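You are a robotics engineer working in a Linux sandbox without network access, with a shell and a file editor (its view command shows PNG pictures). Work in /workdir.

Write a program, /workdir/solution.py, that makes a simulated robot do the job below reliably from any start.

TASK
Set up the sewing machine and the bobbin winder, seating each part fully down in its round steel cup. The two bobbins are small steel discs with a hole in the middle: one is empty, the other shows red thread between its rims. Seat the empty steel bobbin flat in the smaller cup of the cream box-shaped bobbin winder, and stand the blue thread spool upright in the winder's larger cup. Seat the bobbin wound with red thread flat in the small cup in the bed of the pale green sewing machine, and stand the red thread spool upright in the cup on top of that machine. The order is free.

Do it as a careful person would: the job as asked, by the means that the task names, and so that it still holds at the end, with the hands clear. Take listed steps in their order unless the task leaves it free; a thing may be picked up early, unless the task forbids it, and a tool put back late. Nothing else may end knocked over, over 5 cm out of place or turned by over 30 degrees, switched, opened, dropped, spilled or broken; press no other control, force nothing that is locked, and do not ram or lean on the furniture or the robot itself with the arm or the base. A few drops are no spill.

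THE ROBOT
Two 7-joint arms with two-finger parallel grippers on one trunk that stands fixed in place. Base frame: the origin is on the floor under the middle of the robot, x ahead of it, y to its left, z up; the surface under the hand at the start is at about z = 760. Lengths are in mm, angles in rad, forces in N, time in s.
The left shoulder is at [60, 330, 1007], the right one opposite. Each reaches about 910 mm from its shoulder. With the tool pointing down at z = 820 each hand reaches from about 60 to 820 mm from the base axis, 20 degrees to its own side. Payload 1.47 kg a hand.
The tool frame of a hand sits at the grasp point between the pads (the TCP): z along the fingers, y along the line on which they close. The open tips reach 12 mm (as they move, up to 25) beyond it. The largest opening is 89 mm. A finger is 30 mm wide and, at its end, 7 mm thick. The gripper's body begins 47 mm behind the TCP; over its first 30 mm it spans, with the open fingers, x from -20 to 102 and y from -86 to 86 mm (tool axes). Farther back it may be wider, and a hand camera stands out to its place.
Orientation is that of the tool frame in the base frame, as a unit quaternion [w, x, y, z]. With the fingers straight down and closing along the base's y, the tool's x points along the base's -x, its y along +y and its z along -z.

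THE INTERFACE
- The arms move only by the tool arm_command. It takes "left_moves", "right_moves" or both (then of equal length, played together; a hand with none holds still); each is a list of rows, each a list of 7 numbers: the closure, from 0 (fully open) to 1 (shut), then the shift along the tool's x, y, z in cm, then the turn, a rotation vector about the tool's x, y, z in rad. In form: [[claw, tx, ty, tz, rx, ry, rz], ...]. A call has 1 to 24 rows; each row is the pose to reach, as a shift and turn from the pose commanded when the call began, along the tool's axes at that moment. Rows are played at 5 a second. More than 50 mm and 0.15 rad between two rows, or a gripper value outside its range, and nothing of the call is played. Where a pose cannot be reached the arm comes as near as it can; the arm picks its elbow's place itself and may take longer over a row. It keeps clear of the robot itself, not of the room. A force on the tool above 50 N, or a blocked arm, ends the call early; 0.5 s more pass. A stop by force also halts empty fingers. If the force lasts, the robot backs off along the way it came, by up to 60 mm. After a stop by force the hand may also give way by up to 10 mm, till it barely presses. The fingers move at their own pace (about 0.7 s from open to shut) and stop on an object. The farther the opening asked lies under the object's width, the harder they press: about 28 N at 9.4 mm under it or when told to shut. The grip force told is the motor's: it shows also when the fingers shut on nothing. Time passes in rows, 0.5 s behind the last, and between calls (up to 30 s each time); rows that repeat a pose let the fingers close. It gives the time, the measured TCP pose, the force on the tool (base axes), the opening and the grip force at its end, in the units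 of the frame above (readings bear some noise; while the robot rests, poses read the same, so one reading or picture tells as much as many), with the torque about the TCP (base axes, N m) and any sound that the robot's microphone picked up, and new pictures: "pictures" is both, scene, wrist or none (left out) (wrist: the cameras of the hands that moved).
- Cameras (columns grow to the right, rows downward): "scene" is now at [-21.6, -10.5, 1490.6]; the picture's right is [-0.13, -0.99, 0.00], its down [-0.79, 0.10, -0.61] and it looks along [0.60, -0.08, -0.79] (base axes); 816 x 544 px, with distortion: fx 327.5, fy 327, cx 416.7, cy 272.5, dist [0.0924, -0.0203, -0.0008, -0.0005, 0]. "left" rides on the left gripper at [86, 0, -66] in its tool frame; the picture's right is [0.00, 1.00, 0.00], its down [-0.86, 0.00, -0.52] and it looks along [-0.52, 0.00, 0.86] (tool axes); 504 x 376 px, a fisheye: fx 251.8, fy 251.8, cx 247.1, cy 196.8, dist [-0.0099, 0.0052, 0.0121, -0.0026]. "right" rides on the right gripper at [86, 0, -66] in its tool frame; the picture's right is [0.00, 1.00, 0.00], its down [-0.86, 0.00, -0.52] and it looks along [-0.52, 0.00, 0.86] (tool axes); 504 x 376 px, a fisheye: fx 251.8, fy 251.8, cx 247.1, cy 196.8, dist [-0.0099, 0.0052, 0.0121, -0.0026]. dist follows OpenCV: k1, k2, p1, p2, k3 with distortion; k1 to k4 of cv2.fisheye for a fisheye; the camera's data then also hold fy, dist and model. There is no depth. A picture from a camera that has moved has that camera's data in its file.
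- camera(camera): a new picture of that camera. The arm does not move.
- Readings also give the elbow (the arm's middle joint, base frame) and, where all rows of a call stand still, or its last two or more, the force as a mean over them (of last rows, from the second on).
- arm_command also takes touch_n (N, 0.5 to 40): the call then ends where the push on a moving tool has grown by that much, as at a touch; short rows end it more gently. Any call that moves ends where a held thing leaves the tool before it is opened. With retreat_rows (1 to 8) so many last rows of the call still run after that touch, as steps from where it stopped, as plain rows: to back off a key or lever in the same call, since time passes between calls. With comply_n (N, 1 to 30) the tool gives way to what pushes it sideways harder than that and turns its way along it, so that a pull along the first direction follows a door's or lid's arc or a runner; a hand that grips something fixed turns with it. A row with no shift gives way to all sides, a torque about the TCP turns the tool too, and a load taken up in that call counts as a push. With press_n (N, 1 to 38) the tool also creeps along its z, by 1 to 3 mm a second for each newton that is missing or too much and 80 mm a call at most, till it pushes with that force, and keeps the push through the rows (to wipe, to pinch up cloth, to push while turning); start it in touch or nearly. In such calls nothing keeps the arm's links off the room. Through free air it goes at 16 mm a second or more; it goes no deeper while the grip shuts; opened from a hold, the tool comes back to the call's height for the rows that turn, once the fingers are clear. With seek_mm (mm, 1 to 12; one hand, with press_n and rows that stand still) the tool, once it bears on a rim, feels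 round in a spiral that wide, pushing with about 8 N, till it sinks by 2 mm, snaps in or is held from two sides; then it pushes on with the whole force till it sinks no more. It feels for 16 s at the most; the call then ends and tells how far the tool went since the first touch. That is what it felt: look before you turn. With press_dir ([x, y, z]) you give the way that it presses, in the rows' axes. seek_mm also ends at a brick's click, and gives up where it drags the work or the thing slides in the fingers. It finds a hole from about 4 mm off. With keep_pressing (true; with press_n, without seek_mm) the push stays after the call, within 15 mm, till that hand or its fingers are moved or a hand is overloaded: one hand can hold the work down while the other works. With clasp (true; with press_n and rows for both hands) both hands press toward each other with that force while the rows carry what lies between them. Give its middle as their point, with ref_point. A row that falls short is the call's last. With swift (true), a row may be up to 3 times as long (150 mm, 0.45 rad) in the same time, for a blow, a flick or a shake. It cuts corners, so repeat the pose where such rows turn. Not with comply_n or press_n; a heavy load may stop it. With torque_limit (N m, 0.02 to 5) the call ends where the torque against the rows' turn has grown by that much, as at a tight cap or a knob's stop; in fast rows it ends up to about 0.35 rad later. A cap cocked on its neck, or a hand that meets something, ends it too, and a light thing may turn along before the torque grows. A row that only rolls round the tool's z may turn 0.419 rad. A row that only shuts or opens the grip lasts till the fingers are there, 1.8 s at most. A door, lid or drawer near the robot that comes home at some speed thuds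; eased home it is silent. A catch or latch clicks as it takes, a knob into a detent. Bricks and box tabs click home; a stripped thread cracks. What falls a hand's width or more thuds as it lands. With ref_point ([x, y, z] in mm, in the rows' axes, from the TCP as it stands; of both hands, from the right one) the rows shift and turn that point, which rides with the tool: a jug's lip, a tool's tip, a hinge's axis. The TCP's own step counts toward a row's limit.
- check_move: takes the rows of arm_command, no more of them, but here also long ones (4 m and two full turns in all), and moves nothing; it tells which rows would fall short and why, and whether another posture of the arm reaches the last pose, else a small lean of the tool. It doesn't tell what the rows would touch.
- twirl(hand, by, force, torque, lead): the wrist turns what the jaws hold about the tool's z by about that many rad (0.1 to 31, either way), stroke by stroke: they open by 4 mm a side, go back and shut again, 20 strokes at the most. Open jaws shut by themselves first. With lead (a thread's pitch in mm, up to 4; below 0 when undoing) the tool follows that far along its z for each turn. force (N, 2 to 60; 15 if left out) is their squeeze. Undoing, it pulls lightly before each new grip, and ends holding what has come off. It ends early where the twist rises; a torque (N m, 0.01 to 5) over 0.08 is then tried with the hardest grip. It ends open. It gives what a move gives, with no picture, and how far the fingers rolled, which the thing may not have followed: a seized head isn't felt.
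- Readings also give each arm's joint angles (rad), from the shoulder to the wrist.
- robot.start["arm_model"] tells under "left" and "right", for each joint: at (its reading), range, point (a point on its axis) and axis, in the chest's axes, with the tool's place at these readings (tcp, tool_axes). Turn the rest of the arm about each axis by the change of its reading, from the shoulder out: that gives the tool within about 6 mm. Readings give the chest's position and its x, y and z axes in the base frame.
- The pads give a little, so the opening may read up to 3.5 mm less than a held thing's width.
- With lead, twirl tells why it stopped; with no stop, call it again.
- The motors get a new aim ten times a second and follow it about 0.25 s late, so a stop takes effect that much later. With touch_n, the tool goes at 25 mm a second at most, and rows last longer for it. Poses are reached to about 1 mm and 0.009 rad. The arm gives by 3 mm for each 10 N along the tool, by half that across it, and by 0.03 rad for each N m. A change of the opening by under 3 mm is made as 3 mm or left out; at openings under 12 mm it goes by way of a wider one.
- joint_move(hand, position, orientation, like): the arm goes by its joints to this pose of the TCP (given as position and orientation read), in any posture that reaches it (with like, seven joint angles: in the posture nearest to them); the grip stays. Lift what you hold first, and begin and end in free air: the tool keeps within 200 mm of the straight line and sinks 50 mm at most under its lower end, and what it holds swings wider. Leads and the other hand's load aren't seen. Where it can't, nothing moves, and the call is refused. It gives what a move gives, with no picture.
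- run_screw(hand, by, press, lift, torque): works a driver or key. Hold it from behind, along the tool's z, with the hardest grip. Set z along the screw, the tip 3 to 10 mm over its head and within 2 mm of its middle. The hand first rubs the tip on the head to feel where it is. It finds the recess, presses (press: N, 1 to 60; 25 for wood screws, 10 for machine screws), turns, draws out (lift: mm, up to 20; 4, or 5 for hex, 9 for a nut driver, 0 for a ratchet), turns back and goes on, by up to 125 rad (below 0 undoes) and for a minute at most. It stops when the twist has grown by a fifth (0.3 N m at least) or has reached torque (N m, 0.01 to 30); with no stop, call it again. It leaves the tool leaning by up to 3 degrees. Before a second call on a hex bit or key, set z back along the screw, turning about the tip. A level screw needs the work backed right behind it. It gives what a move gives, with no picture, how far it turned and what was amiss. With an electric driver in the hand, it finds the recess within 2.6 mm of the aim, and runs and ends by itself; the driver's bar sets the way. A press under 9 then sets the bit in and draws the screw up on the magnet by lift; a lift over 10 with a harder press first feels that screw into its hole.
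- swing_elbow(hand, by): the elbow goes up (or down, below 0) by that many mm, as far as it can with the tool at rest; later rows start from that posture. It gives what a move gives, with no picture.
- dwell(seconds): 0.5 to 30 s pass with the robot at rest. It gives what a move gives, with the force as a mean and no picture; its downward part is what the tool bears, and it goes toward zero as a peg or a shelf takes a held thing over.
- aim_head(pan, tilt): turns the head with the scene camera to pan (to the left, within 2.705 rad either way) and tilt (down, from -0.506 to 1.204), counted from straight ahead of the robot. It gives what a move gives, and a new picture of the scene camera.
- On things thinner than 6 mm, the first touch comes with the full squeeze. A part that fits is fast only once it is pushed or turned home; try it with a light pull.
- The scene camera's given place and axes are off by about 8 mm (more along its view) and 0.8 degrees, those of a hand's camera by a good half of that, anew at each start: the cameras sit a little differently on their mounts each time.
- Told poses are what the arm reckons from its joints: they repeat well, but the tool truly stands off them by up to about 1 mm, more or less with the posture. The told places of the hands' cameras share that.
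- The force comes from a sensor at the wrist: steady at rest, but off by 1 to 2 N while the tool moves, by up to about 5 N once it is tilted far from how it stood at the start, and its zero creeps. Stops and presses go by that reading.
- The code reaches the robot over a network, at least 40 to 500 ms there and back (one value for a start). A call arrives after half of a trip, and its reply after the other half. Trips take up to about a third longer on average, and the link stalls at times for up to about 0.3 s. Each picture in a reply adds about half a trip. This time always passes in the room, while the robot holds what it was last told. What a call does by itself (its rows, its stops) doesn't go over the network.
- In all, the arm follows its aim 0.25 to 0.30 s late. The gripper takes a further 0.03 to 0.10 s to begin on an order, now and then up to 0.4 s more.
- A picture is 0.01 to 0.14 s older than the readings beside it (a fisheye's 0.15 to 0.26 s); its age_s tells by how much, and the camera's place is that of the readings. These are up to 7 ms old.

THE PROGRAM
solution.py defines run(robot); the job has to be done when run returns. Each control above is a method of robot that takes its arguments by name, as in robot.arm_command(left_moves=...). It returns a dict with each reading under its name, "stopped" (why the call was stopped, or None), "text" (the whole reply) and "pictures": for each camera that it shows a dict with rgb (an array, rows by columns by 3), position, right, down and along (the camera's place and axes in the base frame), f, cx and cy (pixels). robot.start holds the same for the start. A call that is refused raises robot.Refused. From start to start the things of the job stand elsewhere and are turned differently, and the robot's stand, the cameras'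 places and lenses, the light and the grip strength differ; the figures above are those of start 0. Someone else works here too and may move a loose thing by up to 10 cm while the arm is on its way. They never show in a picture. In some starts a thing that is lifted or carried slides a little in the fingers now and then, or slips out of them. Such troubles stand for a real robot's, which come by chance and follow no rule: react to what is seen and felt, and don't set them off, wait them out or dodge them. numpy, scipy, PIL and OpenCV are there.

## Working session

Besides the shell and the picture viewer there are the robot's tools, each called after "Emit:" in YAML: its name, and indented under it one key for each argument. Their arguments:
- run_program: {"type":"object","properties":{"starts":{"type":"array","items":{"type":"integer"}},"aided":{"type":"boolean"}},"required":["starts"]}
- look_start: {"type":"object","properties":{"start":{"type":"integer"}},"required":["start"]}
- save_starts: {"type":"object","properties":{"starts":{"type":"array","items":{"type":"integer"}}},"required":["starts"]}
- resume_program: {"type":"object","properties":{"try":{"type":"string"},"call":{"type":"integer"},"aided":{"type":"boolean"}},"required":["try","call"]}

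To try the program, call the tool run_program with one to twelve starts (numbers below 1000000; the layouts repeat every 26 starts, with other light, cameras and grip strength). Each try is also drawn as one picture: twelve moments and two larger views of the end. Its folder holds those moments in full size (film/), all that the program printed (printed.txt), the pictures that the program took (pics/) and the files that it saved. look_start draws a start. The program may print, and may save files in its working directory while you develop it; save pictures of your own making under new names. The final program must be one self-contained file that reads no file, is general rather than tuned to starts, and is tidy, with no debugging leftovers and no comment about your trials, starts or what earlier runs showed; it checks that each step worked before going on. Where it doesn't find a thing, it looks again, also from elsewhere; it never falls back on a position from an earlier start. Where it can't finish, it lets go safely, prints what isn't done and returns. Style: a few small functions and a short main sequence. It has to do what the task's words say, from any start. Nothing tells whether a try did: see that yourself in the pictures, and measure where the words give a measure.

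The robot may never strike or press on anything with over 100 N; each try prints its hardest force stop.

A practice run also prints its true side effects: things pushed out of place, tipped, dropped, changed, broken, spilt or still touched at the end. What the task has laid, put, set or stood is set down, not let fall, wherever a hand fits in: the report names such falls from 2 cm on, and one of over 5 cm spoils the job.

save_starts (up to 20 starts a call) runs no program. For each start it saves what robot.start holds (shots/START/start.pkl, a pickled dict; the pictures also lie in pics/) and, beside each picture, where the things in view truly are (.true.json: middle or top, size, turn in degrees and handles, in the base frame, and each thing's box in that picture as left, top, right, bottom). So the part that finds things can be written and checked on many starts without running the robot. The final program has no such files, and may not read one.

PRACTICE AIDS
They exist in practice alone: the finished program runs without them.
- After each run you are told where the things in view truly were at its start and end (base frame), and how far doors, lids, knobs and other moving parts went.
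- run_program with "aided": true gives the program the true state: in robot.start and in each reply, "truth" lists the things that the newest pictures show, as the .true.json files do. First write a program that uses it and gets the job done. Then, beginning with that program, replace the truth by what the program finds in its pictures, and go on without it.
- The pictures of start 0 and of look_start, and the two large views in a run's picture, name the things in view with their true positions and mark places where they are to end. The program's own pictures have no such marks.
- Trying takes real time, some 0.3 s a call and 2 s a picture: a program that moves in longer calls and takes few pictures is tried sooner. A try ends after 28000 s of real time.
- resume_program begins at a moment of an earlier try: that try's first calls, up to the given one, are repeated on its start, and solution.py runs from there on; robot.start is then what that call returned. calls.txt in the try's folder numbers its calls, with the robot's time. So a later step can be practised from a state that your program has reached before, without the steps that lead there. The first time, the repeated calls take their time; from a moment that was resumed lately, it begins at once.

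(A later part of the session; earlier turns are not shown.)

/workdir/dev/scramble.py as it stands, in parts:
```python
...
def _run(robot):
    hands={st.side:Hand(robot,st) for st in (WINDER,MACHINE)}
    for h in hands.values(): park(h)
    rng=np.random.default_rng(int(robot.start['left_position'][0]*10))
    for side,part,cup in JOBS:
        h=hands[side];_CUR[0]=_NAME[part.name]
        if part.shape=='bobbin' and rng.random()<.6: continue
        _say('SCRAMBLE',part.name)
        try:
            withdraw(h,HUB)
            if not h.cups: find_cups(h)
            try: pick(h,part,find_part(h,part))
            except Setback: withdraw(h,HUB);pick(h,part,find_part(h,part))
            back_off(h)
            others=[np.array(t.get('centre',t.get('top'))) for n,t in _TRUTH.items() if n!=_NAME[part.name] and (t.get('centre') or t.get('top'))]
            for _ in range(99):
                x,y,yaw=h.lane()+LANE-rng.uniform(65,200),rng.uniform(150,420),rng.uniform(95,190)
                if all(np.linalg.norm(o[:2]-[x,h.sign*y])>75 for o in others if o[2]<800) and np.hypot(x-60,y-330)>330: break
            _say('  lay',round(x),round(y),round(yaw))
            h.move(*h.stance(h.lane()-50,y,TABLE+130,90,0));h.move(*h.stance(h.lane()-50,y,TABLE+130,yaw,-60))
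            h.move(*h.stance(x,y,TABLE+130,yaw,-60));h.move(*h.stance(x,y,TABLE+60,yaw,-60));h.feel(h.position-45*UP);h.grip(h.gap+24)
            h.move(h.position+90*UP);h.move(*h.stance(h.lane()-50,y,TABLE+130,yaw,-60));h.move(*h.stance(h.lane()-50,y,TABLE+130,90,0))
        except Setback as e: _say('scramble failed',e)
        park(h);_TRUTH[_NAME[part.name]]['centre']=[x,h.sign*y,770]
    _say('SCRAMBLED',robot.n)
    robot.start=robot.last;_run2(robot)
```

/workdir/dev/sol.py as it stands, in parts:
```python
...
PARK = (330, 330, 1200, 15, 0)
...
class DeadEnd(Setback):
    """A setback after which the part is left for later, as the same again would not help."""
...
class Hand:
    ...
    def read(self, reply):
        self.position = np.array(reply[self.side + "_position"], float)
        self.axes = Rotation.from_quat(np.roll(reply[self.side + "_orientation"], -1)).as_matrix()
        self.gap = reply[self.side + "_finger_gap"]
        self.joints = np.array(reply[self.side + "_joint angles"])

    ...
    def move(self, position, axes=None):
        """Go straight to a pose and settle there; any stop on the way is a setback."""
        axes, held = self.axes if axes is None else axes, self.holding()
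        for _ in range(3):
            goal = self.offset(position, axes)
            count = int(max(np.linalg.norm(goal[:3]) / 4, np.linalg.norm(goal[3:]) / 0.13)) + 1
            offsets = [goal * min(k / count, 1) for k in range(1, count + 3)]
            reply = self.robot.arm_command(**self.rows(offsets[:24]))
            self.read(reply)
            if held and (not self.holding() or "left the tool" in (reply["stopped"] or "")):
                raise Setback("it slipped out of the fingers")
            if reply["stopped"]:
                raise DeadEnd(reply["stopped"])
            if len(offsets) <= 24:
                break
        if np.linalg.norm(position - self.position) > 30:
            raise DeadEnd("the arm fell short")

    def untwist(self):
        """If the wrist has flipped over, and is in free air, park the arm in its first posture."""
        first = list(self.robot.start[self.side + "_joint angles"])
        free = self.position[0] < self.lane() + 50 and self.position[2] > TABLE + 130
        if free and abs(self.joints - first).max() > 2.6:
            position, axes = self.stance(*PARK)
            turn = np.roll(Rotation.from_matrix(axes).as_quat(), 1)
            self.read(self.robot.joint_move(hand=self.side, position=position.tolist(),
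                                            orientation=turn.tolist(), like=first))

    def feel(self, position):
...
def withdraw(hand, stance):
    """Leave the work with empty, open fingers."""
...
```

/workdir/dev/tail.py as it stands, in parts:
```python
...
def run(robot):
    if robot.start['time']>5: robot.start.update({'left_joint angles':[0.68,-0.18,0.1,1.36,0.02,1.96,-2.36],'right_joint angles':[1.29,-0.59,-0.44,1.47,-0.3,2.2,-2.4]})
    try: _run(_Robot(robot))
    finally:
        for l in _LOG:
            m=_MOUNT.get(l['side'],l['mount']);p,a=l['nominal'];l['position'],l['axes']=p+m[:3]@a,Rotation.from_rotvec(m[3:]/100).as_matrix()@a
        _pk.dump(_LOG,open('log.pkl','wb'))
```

Emit:
resume_program:
  try: "025_start45"
  call: 212
  aided: true

```text
start 45: the program ran to its end; ended at 1471 s after 470 calls; force stops 5, the hardest at 53 N; side effects: none; picture: runs/027_start45/film.png
truly, at the start (base frame, mm): bare steel bobbin middle [405.0, 186.0, 766.0], turned -63.0 degrees; bobbin winder's chuck top [555.0, 90.0, 804.0], turned -90.0 degrees; blue thread spool middle [383.0, 72.0, 781.0], turned 54.0 degrees; bobbin winder's spool cup top [555.0, 10.0, 803.0], turned -90.0 degrees; red bobbin middle [363.0, -254.0, 766.0], turned -83.0 degrees; sewing machine's bobbin cup top [514.0, -290.0, 813.0], turned -90.0 degrees; red thread spool middle [274.0, -486.0, 781.0], turned 87.0 degrees; sewing machine's spool cup top [576.0, -340.0, 1028.0], turned -90.0 degrees; button press lever middle [579.0, 298.0, 1082.0], turned to 0.0 degrees (shut 0.0, open 66.0); sewing machine sew key middle [536.0, -198.0, 925.0], slid to -0.0 (shut 0.0, open 2.0)
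truly, at the end (base frame, mm): bare steel bobbin middle [555.0, 90.0, 810.0], turned -56.0 degrees; bobbin winder's chuck top [555.0, 90.0, 804.0], turned -90.0 degrees; blue thread spool middle [555.0, 9.0, 824.0], turned -58.0 degrees; bobbin winder's spool cup top [555.0, 10.0, 803.0], turned -90.0 degrees; red bobbin middle [514.0, -290.0, 819.0], turned 135.0 degrees; sewing machine's bobbin cup top [514.0, -290.0, 813.0], turned -90.0 degrees; red thread spool middle [576.0, -340.0, 1049.0], turned -78.0 degrees; sewing machine's spool cup top [576.0, -340.0, 1028.0], turned -90.0 degrees; button press lever middle [579.0, 298.0, 1082.0], turned to 0.0 degrees (shut 0.0, open 66.0); sewing machine sew key middle [536.0, -198.0, 925.0], slid to -0.0 (shut 0.0, open 2.0); sewing machine hand wheel middle [576.0, -536.0, 970.0], turned to -0.0 degrees (shut 0.0, open 180.0); sewing machine foot lifter middle [576.0, -153.0, 943.0], turned to 39.9 degrees (shut 0.0, open 40.0); sewing machine middle [576.0, -330.0, 899.0], turned -90.0 degrees; button press ram middle [651.0, 329.0, 937.0], slid to 0.0 (shut 0.0, open 76.0); sewing machine switch middle [518.0, -470.0, 850.0], turned to -7.0 degrees (shut -7.0, open 7.0); sewing machine presser foot middle [578.0, -198.0, 852.0], slid to 16.0 (shut 0.0, open 16.0)
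truly, parts that move: button press lever turns from 0 (shut) to 66 (open) degrees: 0 at the start, 0 to 0.2 on the way, 0 at the end; sewing machine sew key slides from 0 (shut) to 2 (open) mm: -0 at the start, -0 to -0 on the way, -0 at the end; bobbin winder spindle turns from 0 (shut) to 90 (open) degrees: -0 at the start, -0 to -0 on the way, 0 at the end; bobbin winder switch turns from -7 (shut) to 7 (open) degrees: -7 at the start, -7 to -7 on the way, -7 at the end; button press ram slides from 0 (shut) to 76 (open) mm: 0 at the start, 0 to 0.3 on the way, 0 at the end; sewing machine foot lifter turns from 0 (shut) to 40 (open) degrees: 40 at the start, 39.9 to 40 on the way, 39.9 at the end; sewing machine presser foot slides from 0 (shut) to 16 (open) mm: 16 at the start, 16 to 16 on the way, 16 at the end; sewing machine switch turns from -7 (shut) to 7 (open) degrees: -7 at the start, -7 to -7 on the way, -7 at the end
left hand: the arm fell short
left hand: the arm fell short
left hand: stopped in row 3 (left hand): the arm was blocked (hand on something outside); the commanded pose is now the measured one
blue thread spool: the arm fell short
left hand: stopped in row 2 (left hand): the force on the tool passed its limit at 53 N (the readings are from after the stop); the commanded pose is now the measured one
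left hand: stopped in row 3 (left hand): the force on the tool passed its limit at 50 N (the readings are from after the stop); the commanded pose is now the measured one
left hand: stopped in row 4 (left hand): the force on the tool passed its limit at 50 N (the readings are from after the stop); the commanded pose is now the measured one
empty bobbin: the arm fell short
left hand: stopped in row 2 (left hand): the force on the tool passed its limit at 52 N (the readings are from after the stop); the commanded pose is now the measured one
left hand: stopped in row 4 (left hand): the force on the tool passed its limit at 50 N (the readings are from after the stop); the commanded pose is now the measured one
All four parts are seated.
```

```bash
cd /workdir && grep -n "STOP\|withdraw\|^[a-z].* call" runs/027_start45/dev.txt | cut -c1-190 | head -30; grep -n joint_move runs/027_start45/calls.txt; head -3 runs/027_start45/calls.txt; cat > solution.py <<'EOF'
def run(robot):
    s=robot.start
    print([(k,s[k]) for k in s if k.startswith('left') and k.endswith(('position','orientation','angles','elbow'))])
    r=robot.joint_move(hand='left',position=[330,330,1200],orientation=[0,-0.1305,0.9914,0],like=[0.68,-0.18,0.1,1.36,0.02,1.96,-2.36])
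    print(r['stopped'],r['left_position'],r['left_joint angles'])
EOF
```

```text
1:  withdraw SETBACK the arm fell short
2:  STOP call 5 stopped (left hand): the arm was blocked (hand on something outside); the commanded pose i [329.3, -330.8, 1200.4] [-1.4, -2.0, -0.1]
3:  withdraw SETBACK the arm fell short
4:  STOP call 7 stopped in row 3 (left hand): the arm was blocked (hand on something outside); the command [518.6, 250.1, 1043.4] [-1.2, -2.0, -6.3]
5:  withdraw SETBACK stopped in row 3 (left hand): the arm was blocked (hand on something o
6:blue thread spool call 8
7:  withdraw SETBACK the arm fell short
8:  STOP call 10 stopped in row 2 (left hand): the force on the tool passed its limit at 53 N (the readings [505.4, 248.9, 1057.0] [-1.6, 4.6, -4.9]
9:  withdraw SETBACK stopped in row 2 (left hand): the force on the tool passed its limit a
10:  STOP call 11 stopped in row 3 (left hand): the force on the tool passed its limit at 50 N (the readings [498.2, 247.5, 1063.8] [-0.8, 2.6, -2.9]
11:  withdraw SETBACK stopped in row 3 (left hand): the force on the tool passed its limit a
12:  STOP call 12 stopped in row 4 (left hand): the force on the tool passed its limit at 50 N (the readings [492.5, 245.5, 1070.9] [1.3, 1.3, -3.5]
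13:  withdraw SETBACK stopped in row 4 (left hand): the force on the tool passed its limit a
14:red thread spool call 12
45:empty bobbin call 180
46:  withdraw SETBACK the arm fell short
47:  STOP call 182 stopped in row 2 (left hand): the force on the tool passed its limit at 52 N (the readings [483.0, 239.9, 1079.9] [0.6, -0.3, 0.3]
48:  withdraw SETBACK stopped in row 2 (left hand): the force on the tool passed its limit a
49:  STOP call 183 stopped in row 4 (left hand): the force on the tool passed its limit at 50 N (the readings [477.6, 235.3, 1089.5] [0.0, -0.5, 0.4]
50:  withdraw SETBACK stopped in row 4 (left hand): the force on the tool passed its limit a
51:red bobbin call 187
68:blue thread spool call 284
86:red thread spool call 401
89:empty bobbin call 409
99:red bobbin call 462
217:217 457.6 s joint_move
1 0.3 s camera
2 1.0 s camera
3 4.0 s arm_command
```

Emit:
resume_program:
  try: "025_start45"
  call: 212
  aided: true

```text
start 45: the program ran to its end; ended at 456 s after 1 calls; force stops 0; side effects: none; picture: runs/028_start45/film.png
truly, at the start (base frame, mm): bare steel bobbin middle [405.0, 186.0, 766.0], turned -63.0 degrees; bobbin winder's chuck top [555.0, 90.0, 804.0], turned -90.0 degrees; blue thread spool middle [383.0, 72.0, 781.0], turned 54.0 degrees; bobbin winder's spool cup top [555.0, 10.0, 803.0], turned -90.0 degrees; red bobbin middle [363.0, -254.0, 766.0], turned -83.0 degrees; sewing machine's bobbin cup top [514.0, -290.0, 813.0], turned -90.0 degrees; red thread spool middle [274.0, -486.0, 781.0], turned 87.0 degrees; sewing machine's spool cup top [576.0, -340.0, 1028.0], turned -90.0 degrees; button press lever middle [579.0, 298.0, 1082.0], turned to 0.0 degrees (shut 0.0, open 66.0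); sewing machine sew key middle [536.0, -198.0, 925.0], slid to -0.0 (shut 0.0, open 2.0)
truly, at the end (base frame, mm): bare steel bobbin middle [405.0, 186.0, 766.0], turned -63.0 degrees; bobbin winder's chuck top [555.0, 90.0, 804.0], turned -90.0 degrees; blue thread spool middle [505.0, 214.0, 775.0], turned -115.0 degrees; bobbin winder's spool cup top [555.0, 10.0, 803.0], turned -90.0 degrees; red bobbin middle [395.0, -135.0, 770.0], turned 160.0 degrees; sewing machine's bobbin cup top [514.0, -290.0, 813.0], turned -90.0 degrees; red thread spool middle [450.0, -246.0, 775.0], turned 144.0 degrees; sewing machine's spool cup top [576.0, -340.0, 1028.0], turned -90.0 degrees; button press lever middle [579.0, 298.0, 1082.0], turned to 0.0 degrees (shut 0.0, open 66.0); sewing machine sew key middle [536.0, -198.0, 925.0], slid to -0.0 (shut 0.0, open 2.0); sewing machine hand wheel middle [576.0, -536.0, 970.0], turned to -0.0 degrees (shut 0.0, open 180.0); sewing machine foot lifter middle [576.0, -153.0, 943.0], turned to 40.0 degrees (shut 0.0, open 40.0); sewing machine middle [576.0, -330.0, 899.0], turned -90.0 degrees; button press ram middle [651.0, 329.0, 937.0], slid to 0.0 (shut 0.0, open 76.0); sewing machine switch middle [518.0, -470.0, 850.0], turned to -7.0 degrees (shut -7.0, open 7.0); sewing machine presser foot middle [578.0, -198.0, 852.0], slid to 16.0 (shut 0.0, open 16.0)
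truly, parts that move: button press lever turns from 0 (shut) to 66 (open) degrees: 0 at the start, 0 to 0 on the way, 0 at the end; sewing machine sew key slides from 0 (shut) to 2 (open) mm: -0 at the start, -0 to -0 on the way, -0 at the end; bobbin winder spindle turns from 0 (shut) to 90 (open) degrees: -0 at the start, -0 to -0 on the way, -0 at the end; bobbin winder switch turns from -7 (shut) to 7 (open) degrees: -7 at the start, -7 to -7 on the way, -7 at the end; button press ram slides from 0 (shut) to 76 (open) mm: 0 at the start, 0 to 0 on the way, 0 at the end; sewing machine foot lifter turns from 0 (shut) to 40 (open) degrees: 40 at the start, 40 to 40 on the way, 40 at the end; sewing machine needle bar slides from 0 (shut) to 15 (open) mm: 0.3 at the start, 0.3 to 0.3 on the way, 0.3 at the end; sewing machine switch turns from -7 (shut) to 7 (open) degrees: -7 at the start, -7 to -7 on the way, -7 at the end
[('left_position', [371.9, 229.4, 909.8]), ('left_orientation', [0.006, 0.736, -0.676, 0.04]), ('left_joint angles', [2.323, -1.379, -1.183, 2.327, 1.929, -1.648, -3.058]), ('left_elbow', [289.1, 504.1, 1082.1])]
None [330.0, 329.9, 1200.7] [0.845, -0.693, -0.435, 1.864, -0.286, 1.908, -2.473]
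```

```bash
cd /workdir && python3 - <<'EOF'
s=open('dev/sol.py').read()
def rep(a,b):
    global s
    assert s.count(a)==1,(s.count(a),a)
    s=s.replace(a,b)
rep('''            self.read(self.robot.joint_move(hand=self.side, position=position.tolist(),
                                            orientation=turn.tolist(), like=first))
''','''            reply = self.robot.joint_move(hand=self.side, position=position.tolist(),
                                          orientation=turn.tolist(), like=first)
            self.read(reply)
            if reply["stopped"]:
                raise DeadEnd(reply["stopped"])
''')
rep('''    for _ in range(3):
        try:
            return withdraw(hand, PARK)
''','''    for retry in range(3):
        try:
            if retry:  # something was in the way: get out from under it first
                hand.move([max(hand.position[0] - 70, PARK[0]), *hand.position[1:]])
            return withdraw(hand, PARK)
''')
open('dev/sol.py','w').write(s)
t=open('dev/scramble.py').read()
t=t.replace('TABLE+130','TABLE+140').replace("rng.uniform(95,190)","rng.uniform(95,190) if side=='right' else rng.uniform(85,145)")
open('dev/scramble.py','w').write(t)
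t=open('dev/tail.py').read()
t='\n'.join(l for l in t.split('\n') if "robot.start['time']>5" not in l)
open('dev/tail.py','w').write(t)
EOF
cat dev/sol.py dev/tail.py dev/scramble.py > solution.py; python3 -c "import ast;ast.parse(open('solution.py').read())"
```

```text
(no output)
```

Emit:
run_program:
  starts: [48,49,71,64,67,77]
  aided: true

```text
start 48: the program ran to its end; ended at 1145 s after 662 calls; force stops 0; side effects: none; picture: runs/029_start48/film.png
truly, at the start (base frame, mm): bare steel bobbin middle [504.0, 207.0, 766.0], turned 14.0 degrees; bobbin winder's chuck top [605.0, 90.0, 804.0], turned -90.0 degrees; blue thread spool middle [464.0, 358.0, 781.0], turned -40.0 degrees; bobbin winder's spool cup top [605.0, 10.0, 803.0], turned -90.0 degrees; red bobbin middle [436.0, -109.0, 766.0], turned 133.0 degrees; sewing machine's bobbin cup top [564.0, -290.0, 813.0], turned -90.0 degrees; red thread spool middle [448.0, -480.0, 781.0], turned -164.0 degrees; sewing machine's spool cup top [626.0, -340.0, 1028.0], turned -90.0 degrees; button press lever middle [629.0, 298.0, 1082.0], turned to 0.0 degrees (shut 0.0, open 66.0); sewing machine sew key middle [586.0, -198.0, 925.0], slid to -0.0 (shut 0.0, open 2.0); sewing machine foot lifter middle [626.0, -152.0, 943.0], turned to 40.0 degrees (shut 0.0, open 40.0)
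truly, at the end (base frame, mm): bare steel bobbin middle [605.0, 91.0, 810.0], turned 19.0 degrees; bobbin winder's chuck top [605.0, 90.0, 804.0], turned -90.0 degrees; blue thread spool middle [606.0, 10.0, 824.0], turned -148.0 degrees; bobbin winder's spool cup top [605.0, 10.0, 803.0], turned -90.0 degrees; red bobbin middle [563.0, -291.0, 819.0], turned -123.0 degrees; sewing machine's bobbin cup top [564.0, -290.0, 813.0], turned -90.0 degrees; red thread spool middle [626.0, -340.0, 1049.0], turned -77.0 degrees; sewing machine's spool cup top [626.0, -340.0, 1028.0], turned -90.0 degrees; button press lever middle [629.0, 298.0, 1082.0], turned to 0.0 degrees (shut 0.0, open 66.0); sewing machine sew key middle [586.0, -198.0, 925.0], slid to -0.0 (shut 0.0, open 2.0); sewing machine hand wheel middle [626.0, -536.0, 970.0], turned to 0.0 degrees (shut 0.0, open 180.0); sewing machine foot lifter middle [626.0, -152.0, 943.0], turned to 39.9 degrees (shut 0.0, open 40.0); sewing machine middle [626.0, -330.0, 899.0], turned -90.0 degrees; sewing machine switch middle [568.0, -470.0, 850.0], turned to -7.0 degrees (shut -7.0, open 7.0)
truly, parts that move: button press lever turns from 0 (shut) to 66 (open) degrees: 0 at the start, 0 to 0 on the way, 0 at the end; sewing machine sew key slides from 0 (shut) to 2 (open) mm: -0 at the start, -0 to -0 on the way, -0 at the end; sewing machine foot lifter turns from 0 (shut) to 40 (open) degrees: 40 at the start, 39.9 to 40 on the way, 39.9 at the end; sewing machine hand wheel turns from 0 (shut) to 180 (open) degrees: -0 at the start, -0 to -0 on the way, 0 at the end; sewing machine switch turns from -7 (shut) to 7 (open) degrees: -7 at the start, -7 to -7 on the way, -7 at the end; bobbin winder spindle turns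 from 0 (shut) to 90 (open) degrees: -0 at the start, -0 to -0 on the way, 0 at the end; button press ram slides from 0 (shut) to 76 (open) mm: 0 at the start, 0 to 0 on the way, 0 at the end; bobbin winder switch turns from -7 (shut) to 7 (open) degrees: -7 at the start, -7 to -7 on the way, -7 at the end
All four parts are seated.

start 49: the program ran to its end; ended at 1261 s after 718 calls; force stops 0; side effects: none; picture: runs/029_start49/film.png
truly, at the start (base frame, mm): bare steel bobbin middle [502.0, 181.0, 766.0], turned -128.0 degrees; bobbin winder's chuck top [655.0, 90.0, 804.0], turned -90.0 degrees; blue thread spool middle [521.0, 285.0, 781.0], turned 7.0 degrees; bobbin winder's spool cup top [655.0, 10.0, 803.0], turned -90.0 degrees; red bobbin middle [458.0, -169.0, 766.0], turned -5.0 degrees; sewing machine's bobbin cup top [614.0, -290.0, 813.0], turned -90.0 degrees; red thread spool middle [413.0, -196.0, 781.0], turned 84.0 degrees; sewing machine's spool cup top [676.0, -340.0, 1028.0], turned -90.0 degrees; sewing machine sew key middle [636.0, -198.0, 925.0], slid to -0.0 (shut 0.0, open 2.0)
truly, at the end (base frame, mm): bare steel bobbin middle [656.0, 91.0, 810.0], turned -130.0 degrees; bobbin winder's chuck top [655.0, 90.0, 804.0], turned -90.0 degrees; blue thread spool middle [655.0, 11.0, 824.0], turned -103.0 degrees; bobbin winder's spool cup top [655.0, 10.0, 803.0], turned -90.0 degrees; red bobbin middle [614.0, -290.0, 819.0], turned -1.0 degrees; sewing machine's bobbin cup top [614.0, -290.0, 813.0], turned -90.0 degrees; red thread spool middle [676.0, -340.0, 1049.0], turned -166.0 degrees; sewing machine's spool cup top [676.0, -340.0, 1028.0], turned -90.0 degrees; button press lever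 middle [679.0, 298.0, 1082.0], turned to 0.0 degrees (shut 0.0, open 66.0); sewing machine sew key middle [636.0, -198.0, 925.0], slid to -0.0 (shut 0.0, open 2.0)
truly, parts that move: sewing machine sew key slides from 0 (shut) to 2 (open) mm: -0 at the start, -0 to -0 on the way, -0 at the end; button press lever turns from 0 (shut) to 66 (open) degrees: 0 at the start, 0 to 0 on the way, 0 at the end; bobbin winder switch turns from -7 (shut) to 7 (open) degrees: -7 at the start, -7 to -7 on the way, -7 at the end; bobbin winder spindle turns from 0 (shut) to 90 (open) degrees: -0 at the start, -0 to -0 on the way, 0 at the end; button press ram slides from 0 (shut) to 76 (open) mm: 0 at the start, 0 to 0 on the way, 0 at the end; wool winder crank turns from 0 (shut) to 180 (open) degrees: 0 at the start, 0 to 0 on the way, 0 at the end; wool winder spindle turns from 0 (shut) to 90 (open) degrees: 0 at the start, 0 to 0 on the way, 0 at the end; sewing machine foot lifter turns from 0 (shut) to 40 (open) degrees: 40 at the start, 40 to 40 on the way, 40 at the end
All four parts are seated.

start 71: the program ran to its end; ended at 1085 s after 661 calls; force stops 0; side effects: none; picture: runs/029_start71/film.png
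truly, at the start (base frame, mm): bare steel bobbin middle [405.0, 186.0, 766.0], turned -63.0 degrees; bobbin winder's chuck top [555.0, 90.0, 804.0], turned -90.0 degrees; blue thread spool middle [383.0, 72.0, 781.0], turned 54.0 degrees; bobbin winder's spool cup top [555.0, 10.0, 803.0], turned -90.0 degrees; red bobbin middle [363.0, -254.0, 766.0], turned -83.0 degrees; sewing machine's bobbin cup top [514.0, -290.0, 813.0], turned -90.0 degrees; red thread spool middle [274.0, -486.0, 781.0], turned 87.0 degrees; sewing machine's spool cup top [576.0, -340.0, 1028.0], turned -90.0 degrees; button press lever middle [579.0, 298.0, 1082.0], turned to 0.0 degrees (shut 0.0, open 66.0); sewing machine foot lifter middle [576.0, -153.0, 943.0], turned to 40.0 degrees (shut 0.0, open 40.0); sewing machine sew key middle [536.0, -198.0, 925.0], slid to -0.0 (shut 0.0, open 2.0); bobbin winder spindle middle [555.0, 90.0, 804.0], turned to -0.0 degrees (shut 0.0, open 90.0)
truly, at the end (base frame, mm): bare steel bobbin middle [494.0, 144.0, 766.0], turned -69.0 degrees; bobbin winder's chuck top [555.0, 87.0, 804.0], turned -89.0 degrees; blue thread spool middle [461.0, 336.0, 775.0], turned -149.0 degrees; bobbin winder's spool cup top [556.0, 7.0, 803.0], turned -89.0 degrees; red bobbin middle [514.0, -290.0, 819.0], turned -77.0 degrees; sewing machine's bobbin cup top [514.0, -290.0, 813.0], turned -90.0 degrees; red thread spool middle [575.0, -340.0, 1049.0], turned -122.0 degrees; sewing machine's spool cup top [576.0, -340.0, 1028.0], turned -90.0 degrees; button press lever middle [579.0, 298.0, 1082.0], turned to 0.0 degrees (shut 0.0, open 66.0); sewing machine sew key middle [536.0, -198.0, 925.0], slid to -0.0 (shut 0.0, open 2.0); sewing machine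 hand wheel middle [576.0, -536.0, 970.0], turned to 0.0 degrees (shut 0.0, open 180.0); sewing machine foot lifter middle [576.0, -153.0, 943.0], turned to 40.0 degrees (shut 0.0, open 40.0); sewing machine middle [576.0, -330.0, 899.0], turned -90.0 degrees; button press ram middle [651.0, 329.0, 937.0], slid to 0.0 (shut 0.0, open 76.0); sewing machine needle bar middle [564.0, -198.0, 880.0], slid to 0.3 (shut 0.0, open 15.0); sewing machine switch middle [518.0, -470.0, 850.0], turned to -7.0 degrees (shut -7.0, open 7.0)
truly, parts that move: button press lever turns from 0 (shut) to 66 (open) degrees: 0 at the start, 0 to 0 on the way, 0 at the end; sewing machine foot lifter turns from 0 (shut) to 40 (open) degrees: 40 at the start, 40 to 40 on the way, 40 at the end; sewing machine sew key slides from 0 (shut) to 2 (open) mm: -0 at the start, -0 to -0 on the way, -0 at the end; bobbin winder spindle turns from 0 (shut) to 90 (open) degrees: -0 at the start, -0 to -0 on the way, -0 at the end; button press ram slides from 0 (shut) to 76 (open) mm: 0 at the start, 0 to 0 on the way, 0 at the end; sewing machine hand wheel turns from 0 (shut) to 180 (open) degrees: -0 at the start, -0 to -0 on the way, 0 at the end; sewing machine needle bar slides from 0 (shut) to 15 (open) mm: 0.3 at the start, 0.3 to 0.3 on the way, 0.3 at the end; sewing machine switch turns from -7 (shut) to 7 (open) degrees: -7 at the start, -7 to -7 on the way, -7 at the end
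right hand: the arm fell short
blue thread spool: stopped in row 15 (left hand): the arm was blocked (forearm on something outside); the commanded pose is now the measured one
left hand: stopped in row 3 (left hand): the arm was blocked; the commanded pose is now the measured one
empty bobbin: the fingers did not get down around it
blue thread spool: stopped in row 14 (left hand): the arm was blocked (forearm on something outside); the commanded pose is now the measured one
empty bobbin: the fingers did not get down around it
blue thread spool: stopped in row 8 (left hand): the arm was blocked (forearm on something outside); the commanded pose is now the measured one
empty bobbin: stopped in row 8 (left hand): the arm was blocked (forearm on something outside); the commanded pose is now the measured one
Not done: blue thread spool in the winder's larger cup; empty bobbin in the winder's smaller cup

start 64: the program ran to its end; ended at 1407 s after 820 calls; force stops 0; side effects: none; picture: runs/029_start64/film.png
truly, at the start (base frame, mm): bare steel bobbin middle [442.0, 147.0, 766.0], turned -49.0 degrees; bobbin winder's chuck top [555.0, 90.0, 804.0], turned -90.0 degrees; blue thread spool middle [325.0, 189.0, 781.0], turned -178.0 degrees; bobbin winder's spool cup top [555.0, 10.0, 803.0], turned -90.0 degrees; red bobbin middle [408.0, -213.0, 766.0], turned 64.0 degrees; sewing machine's bobbin cup top [514.0, -290.0, 813.0], turned -90.0 degrees; red thread spool middle [433.0, -136.0, 781.0], turned 86.0 degrees; sewing machine's spool cup top [576.0, -340.0, 1028.0], turned -90.0 degrees; button press lever middle [579.0, 298.0, 1082.0], turned to 0.0 degrees (shut 0.0, open 66.0); sewing machine sew key middle [536.0, -198.0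, 925.0], slid to -0.0 (shut 0.0, open 2.0); sewing machine foot lifter middle [576.0, -152.0, 943.0], turned to 40.0 degrees (shut 0.0, open 40.0)
truly, at the end (base frame, mm): bare steel bobbin middle [556.0, 89.0, 810.0], turned 26.0 degrees; bobbin winder's chuck top [555.0, 90.0, 804.0], turned -90.0 degrees; blue thread spool middle [555.0, 10.0, 824.0], turned -148.0 degrees; bobbin winder's spool cup top [555.0, 10.0, 803.0], turned -90.0 degrees; red bobbin middle [514.0, -289.0, 819.0], turned 13.0 degrees; sewing machine's bobbin cup top [514.0, -289.0, 813.0], turned -90.0 degrees; red thread spool middle [577.0, -341.0, 1049.0], turned -168.0 degrees; sewing machine's spool cup top [576.0, -340.0, 1028.0], turned -90.0 degrees; button press lever middle [579.0, 298.0, 1082.0], turned to 0.0 degrees (shut 0.0, open 66.0); sewing machine sew key middle [536.0, -197.0, 925.0], slid to -0.0 (shut 0.0, open 2.0); sewing machine hand wheel middle [576.0, -536.0, 970.0], turned to 0.8 degrees (shut 0.0, open 180.0); sewing machine foot lifter middle [577.0, -152.0, 943.0], turned to 40.0 degrees (shut 0.0, open 40.0); sewing machine middle [576.0, -330.0, 899.0], turned -90.0 degrees; button press ram middle [651.0, 329.0, 937.0], slid to 0.0 (shut 0.0, open 76.0); sewing machine needle bar middle [565.0, -197.0, 879.0], slid to 0.8 (shut 0.0, open 15.0); sewing machine switch middle [518.0, -469.0, 850.0], turned to -7.0 degrees (shut -7.0, open 7.0)
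truly, parts that move: button press lever turns from 0 (shut) to 66 (open) degrees: 0 at the start, 0 to 0 on the way, 0 at the end; sewing machine sew key slides from 0 (shut) to 2 (open) mm: -0 at the start, -0 to -0 on the way, -0 at the end; sewing machine foot lifter turns from 0 (shut) to 40 (open) degrees: 40 at the start, 40 to 40 on the way, 40 at the end; button press ram slides from 0 (shut) to 76 (open) mm: 0 at the start, 0 to 0 on the way, 0 at the end; sewing machine hand wheel turns from 0 (shut) to 180 (open) degrees: -0 at the start, -0 to 0.8 on the way, 0.8 at the end; sewing machine switch turns from -7 (shut) to 7 (open) degrees: -7 at the start, -7 to -7 on the way, -7 at the end; sewing machine presser foot slides from 0 (shut) to 16 (open) mm: 16 at the start, 16 to 16 on the way, 16 at the end; bobbin winder spindle turns from 0 (shut) to 90 (open) degrees: -0 at the start, -0 to -0 on the way, 0 at the end
blue thread spool: it slipped out of the fingers
red bobbin: it is no longer where it was seen
All four parts are seated.

start 67: the program ran to its end; ended at 1204 s after 698 calls; force stops 0; side effects: none; picture: runs/029_start67/film.png
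truly, at the start (base frame, mm): bare steel bobbin middle [447.0, 188.0, 766.0], turned 91.0 degrees; bobbin winder's chuck top [605.0, 190.0, 804.0], turned -90.0 degrees; blue thread spool middle [391.0, 249.0, 781.0], turned 49.0 degrees; bobbin winder's spool cup top [605.0, 110.0, 803.0], turned -90.0 degrees; red bobbin middle [386.0, -51.0, 766.0], turned -73.0 degrees; sewing machine's bobbin cup top [564.0, -190.0, 813.0], turned -90.0 degrees; red thread spool middle [389.0, -202.0, 781.0], turned 169.0 degrees; sewing machine's spool cup top [626.0, -240.0, 1028.0], turned -90.0 degrees; sewing machine sew key middle [586.0, -98.0, 925.0], slid to -0.0 (shut 0.0, open 2.0); sewing machine foot lifter middle [626.0, -52.0, 943.0], turned to 40.0 degrees (shut 0.0, open 40.0); button press lever middle [629.0, 398.0, 1082.0], turned to 0.0 degrees (shut 0.0, open 66.0)
truly, at the end (base frame, mm): bare steel bobbin middle [604.0, 189.0, 810.0], turned 87.0 degrees; bobbin winder's chuck top [605.0, 190.0, 804.0], turned -90.0 degrees; blue thread spool middle [606.0, 110.0, 824.0], turned -101.0 degrees; bobbin winder's spool cup top [605.0, 110.0, 803.0], turned -90.0 degrees; red bobbin middle [564.0, -190.0, 819.0], turned 147.0 degrees; sewing machine's bobbin cup top [564.0, -190.0, 813.0], turned -90.0 degrees; red thread spool middle [627.0, -241.0, 1049.0], turned -122.0 degrees; sewing machine's spool cup top [626.0, -240.0, 1028.0], turned -90.0 degrees; button press lever middle [629.0, 398.0, 1082.0], turned to 0.0 degrees (shut 0.0, open 66.0); sewing machine hand wheel middle [626.0, -436.0, 970.0], turned to 0.0 degrees (shut 0.0, open 180.0); sewing machine switch middle [568.0, -370.0, 850.0], turned to -7.0 degrees (shut -7.0, open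 7.0); sewing machine sew key middle [586.0, -98.0, 925.0], slid to -0.0 (shut 0.0, open 2.0); sewing machine middle [626.0, -230.0, 899.0], turned -90.0 degrees
truly, parts that move: sewing machine sew key slides from 0 (shut) to 2 (open) mm: -0 at the start, -0 to -0 on the way, -0 at the end; sewing machine foot lifter turns from 0 (shut) to 40 (open) degrees: 40 at the start, 40 to 40 on the way, 40 at the end; button press lever turns from 0 (shut) to 66 (open) degrees: 0 at the start, 0 to 0 on the way, 0 at the end; sewing machine hand wheel turns from 0 (shut) to 180 (open) degrees: -0 at the start, -0 to -0 on the way, 0 at the end; sewing machine switch turns from -7 (shut) to 7 (open) degrees: -7 at the start, -7 to -7 on the way, -7 at the end; bobbin winder switch turns from -7 (shut) to 7 (open) degrees: -7 at the start, -7 to -7 on the way, -7 at the end; bobbin winder spindle turns from 0 (shut) to 90 (open) degrees: -0 at the start, -0 to -0 on the way, -0 at the end; button press ram slides from 0 (shut) to 76 (open) mm: 0 at the start, 0 to 0 on the way, 0 at the end
blue thread spool: it is no longer where it was seen
red bobbin: it is no longer where it was seen
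red bobbin: it is no longer where it was seen
All four parts are seated.

start 77: the program ran to its end; ended at 1363 s after 688 calls; force stops 0; side effects: none; picture: runs/029_start77/film.png
truly, at the start (base frame, mm): bare steel bobbin middle [443.0, 158.0, 766.0], turned -169.0 degrees; bobbin winder's chuck top [605.0, 90.0, 804.0], turned -90.0 degrees; blue thread spool middle [376.0, 81.0, 781.0], turned -54.0 degrees; bobbin winder's spool cup top [605.0, 10.0, 803.0], turned -90.0 degrees; red bobbin middle [416.0, -280.0, 766.0], turned -6.0 degrees; sewing machine's bobbin cup top [564.0, -290.0, 813.0], turned -90.0 degrees; red thread spool middle [448.0, -191.0, 781.0], turned 158.0 degrees; sewing machine's spool cup top [626.0, -340.0, 1028.0], turned -90.0 degrees; button press lever middle [629.0, 298.0, 1082.0], turned to 0.0 degrees (shut 0.0, open 66.0); sewing machine sew key middle [586.0, -198.0, 925.0], slid to -0.0 (shut 0.0, open 2.0); sewing machine foot lifter middle [626.0, -153.0, 943.0], turned to 40.0 degrees (shut 0.0, open 40.0)
truly, at the end (base frame, mm): bare steel bobbin middle [605.0, 89.0, 810.0], turned -150.0 degrees; bobbin winder's chuck top [605.0, 90.0, 804.0], turned -90.0 degrees; blue thread spool middle [605.0, 10.0, 824.0], turned 8.0 degrees; bobbin winder's spool cup top [605.0, 10.0, 803.0], turned -90.0 degrees; red bobbin middle [565.0, -289.0, 819.0], turned -5.0 degrees; sewing machine's bobbin cup top [564.0, -290.0, 813.0], turned -90.0 degrees; red thread spool middle [500.0, -373.0, 775.0], turned -161.0 degrees; sewing machine's spool cup top [626.0, -340.0, 1028.0], turned -90.0 degrees; button press lever middle [629.0, 298.0, 1082.0], turned to 0.0 degrees (shut 0.0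, open 66.0); sewing machine sew key middle [586.0, -198.0, 925.0], slid to -0.0 (shut 0.0, open 2.0); sewing machine hand wheel middle [626.0, -536.0, 970.0], turned to -0.0 degrees (shut 0.0, open 180.0); sewing machine foot lifter middle [626.0, -153.0, 943.0], turned to 39.7 degrees (shut 0.0, open 40.0); sewing machine middle [626.0, -330.0, 899.0], turned -90.0 degrees; sewing machine switch middle [568.0, -470.0, 850.0], turned to -7.0 degrees (shut -7.0, open 7.0)
truly, parts that move: button press lever turns from 0 (shut) to 66 (open) degrees: 0 at the start, 0 to 0 on the way, 0 at the end; sewing machine sew key slides from 0 (shut) to 2 (open) mm: -0 at the start, -0 to -0 on the way, -0 at the end; sewing machine foot lifter turns from 0 (shut) to 40 (open) degrees: 40 at the start, 39.7 to 40 on the way, 39.7 at the end; sewing machine hand wheel turns from 0 (shut) to 180 (open) degrees: -0 at the start, -0 to -0 on the way, -0 at the end; sewing machine switch turns from -7 (shut) to 7 (open) degrees: -7 at the start, -7 to -7 on the way, -7 at the end; bobbin winder spindle turns from 0 (shut) to 90 (open) degrees: -0 at the start, -0 to -0 on the way, 0 at the end; bobbin winder switch turns from -7 (shut) to 7 (open) degrees: -7 at the start, -7 to -7 on the way, -7 at the end; button press ram slides from 0 (shut) to 76 (open) mm: 0 at the start, 0 to 0 on the way, 0 at the end
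blue thread spool: it is no longer where it was seen
red thread spool: it slipped out of the fingers
red thread spool: it slipped out of the fingers
red thread spool: the fingers did not get down around it
red thread spool: the fingers did not get down around it
red thread spool: the fingers did not get down around it
Not done: red thread spool in the cup on top of the machine
```

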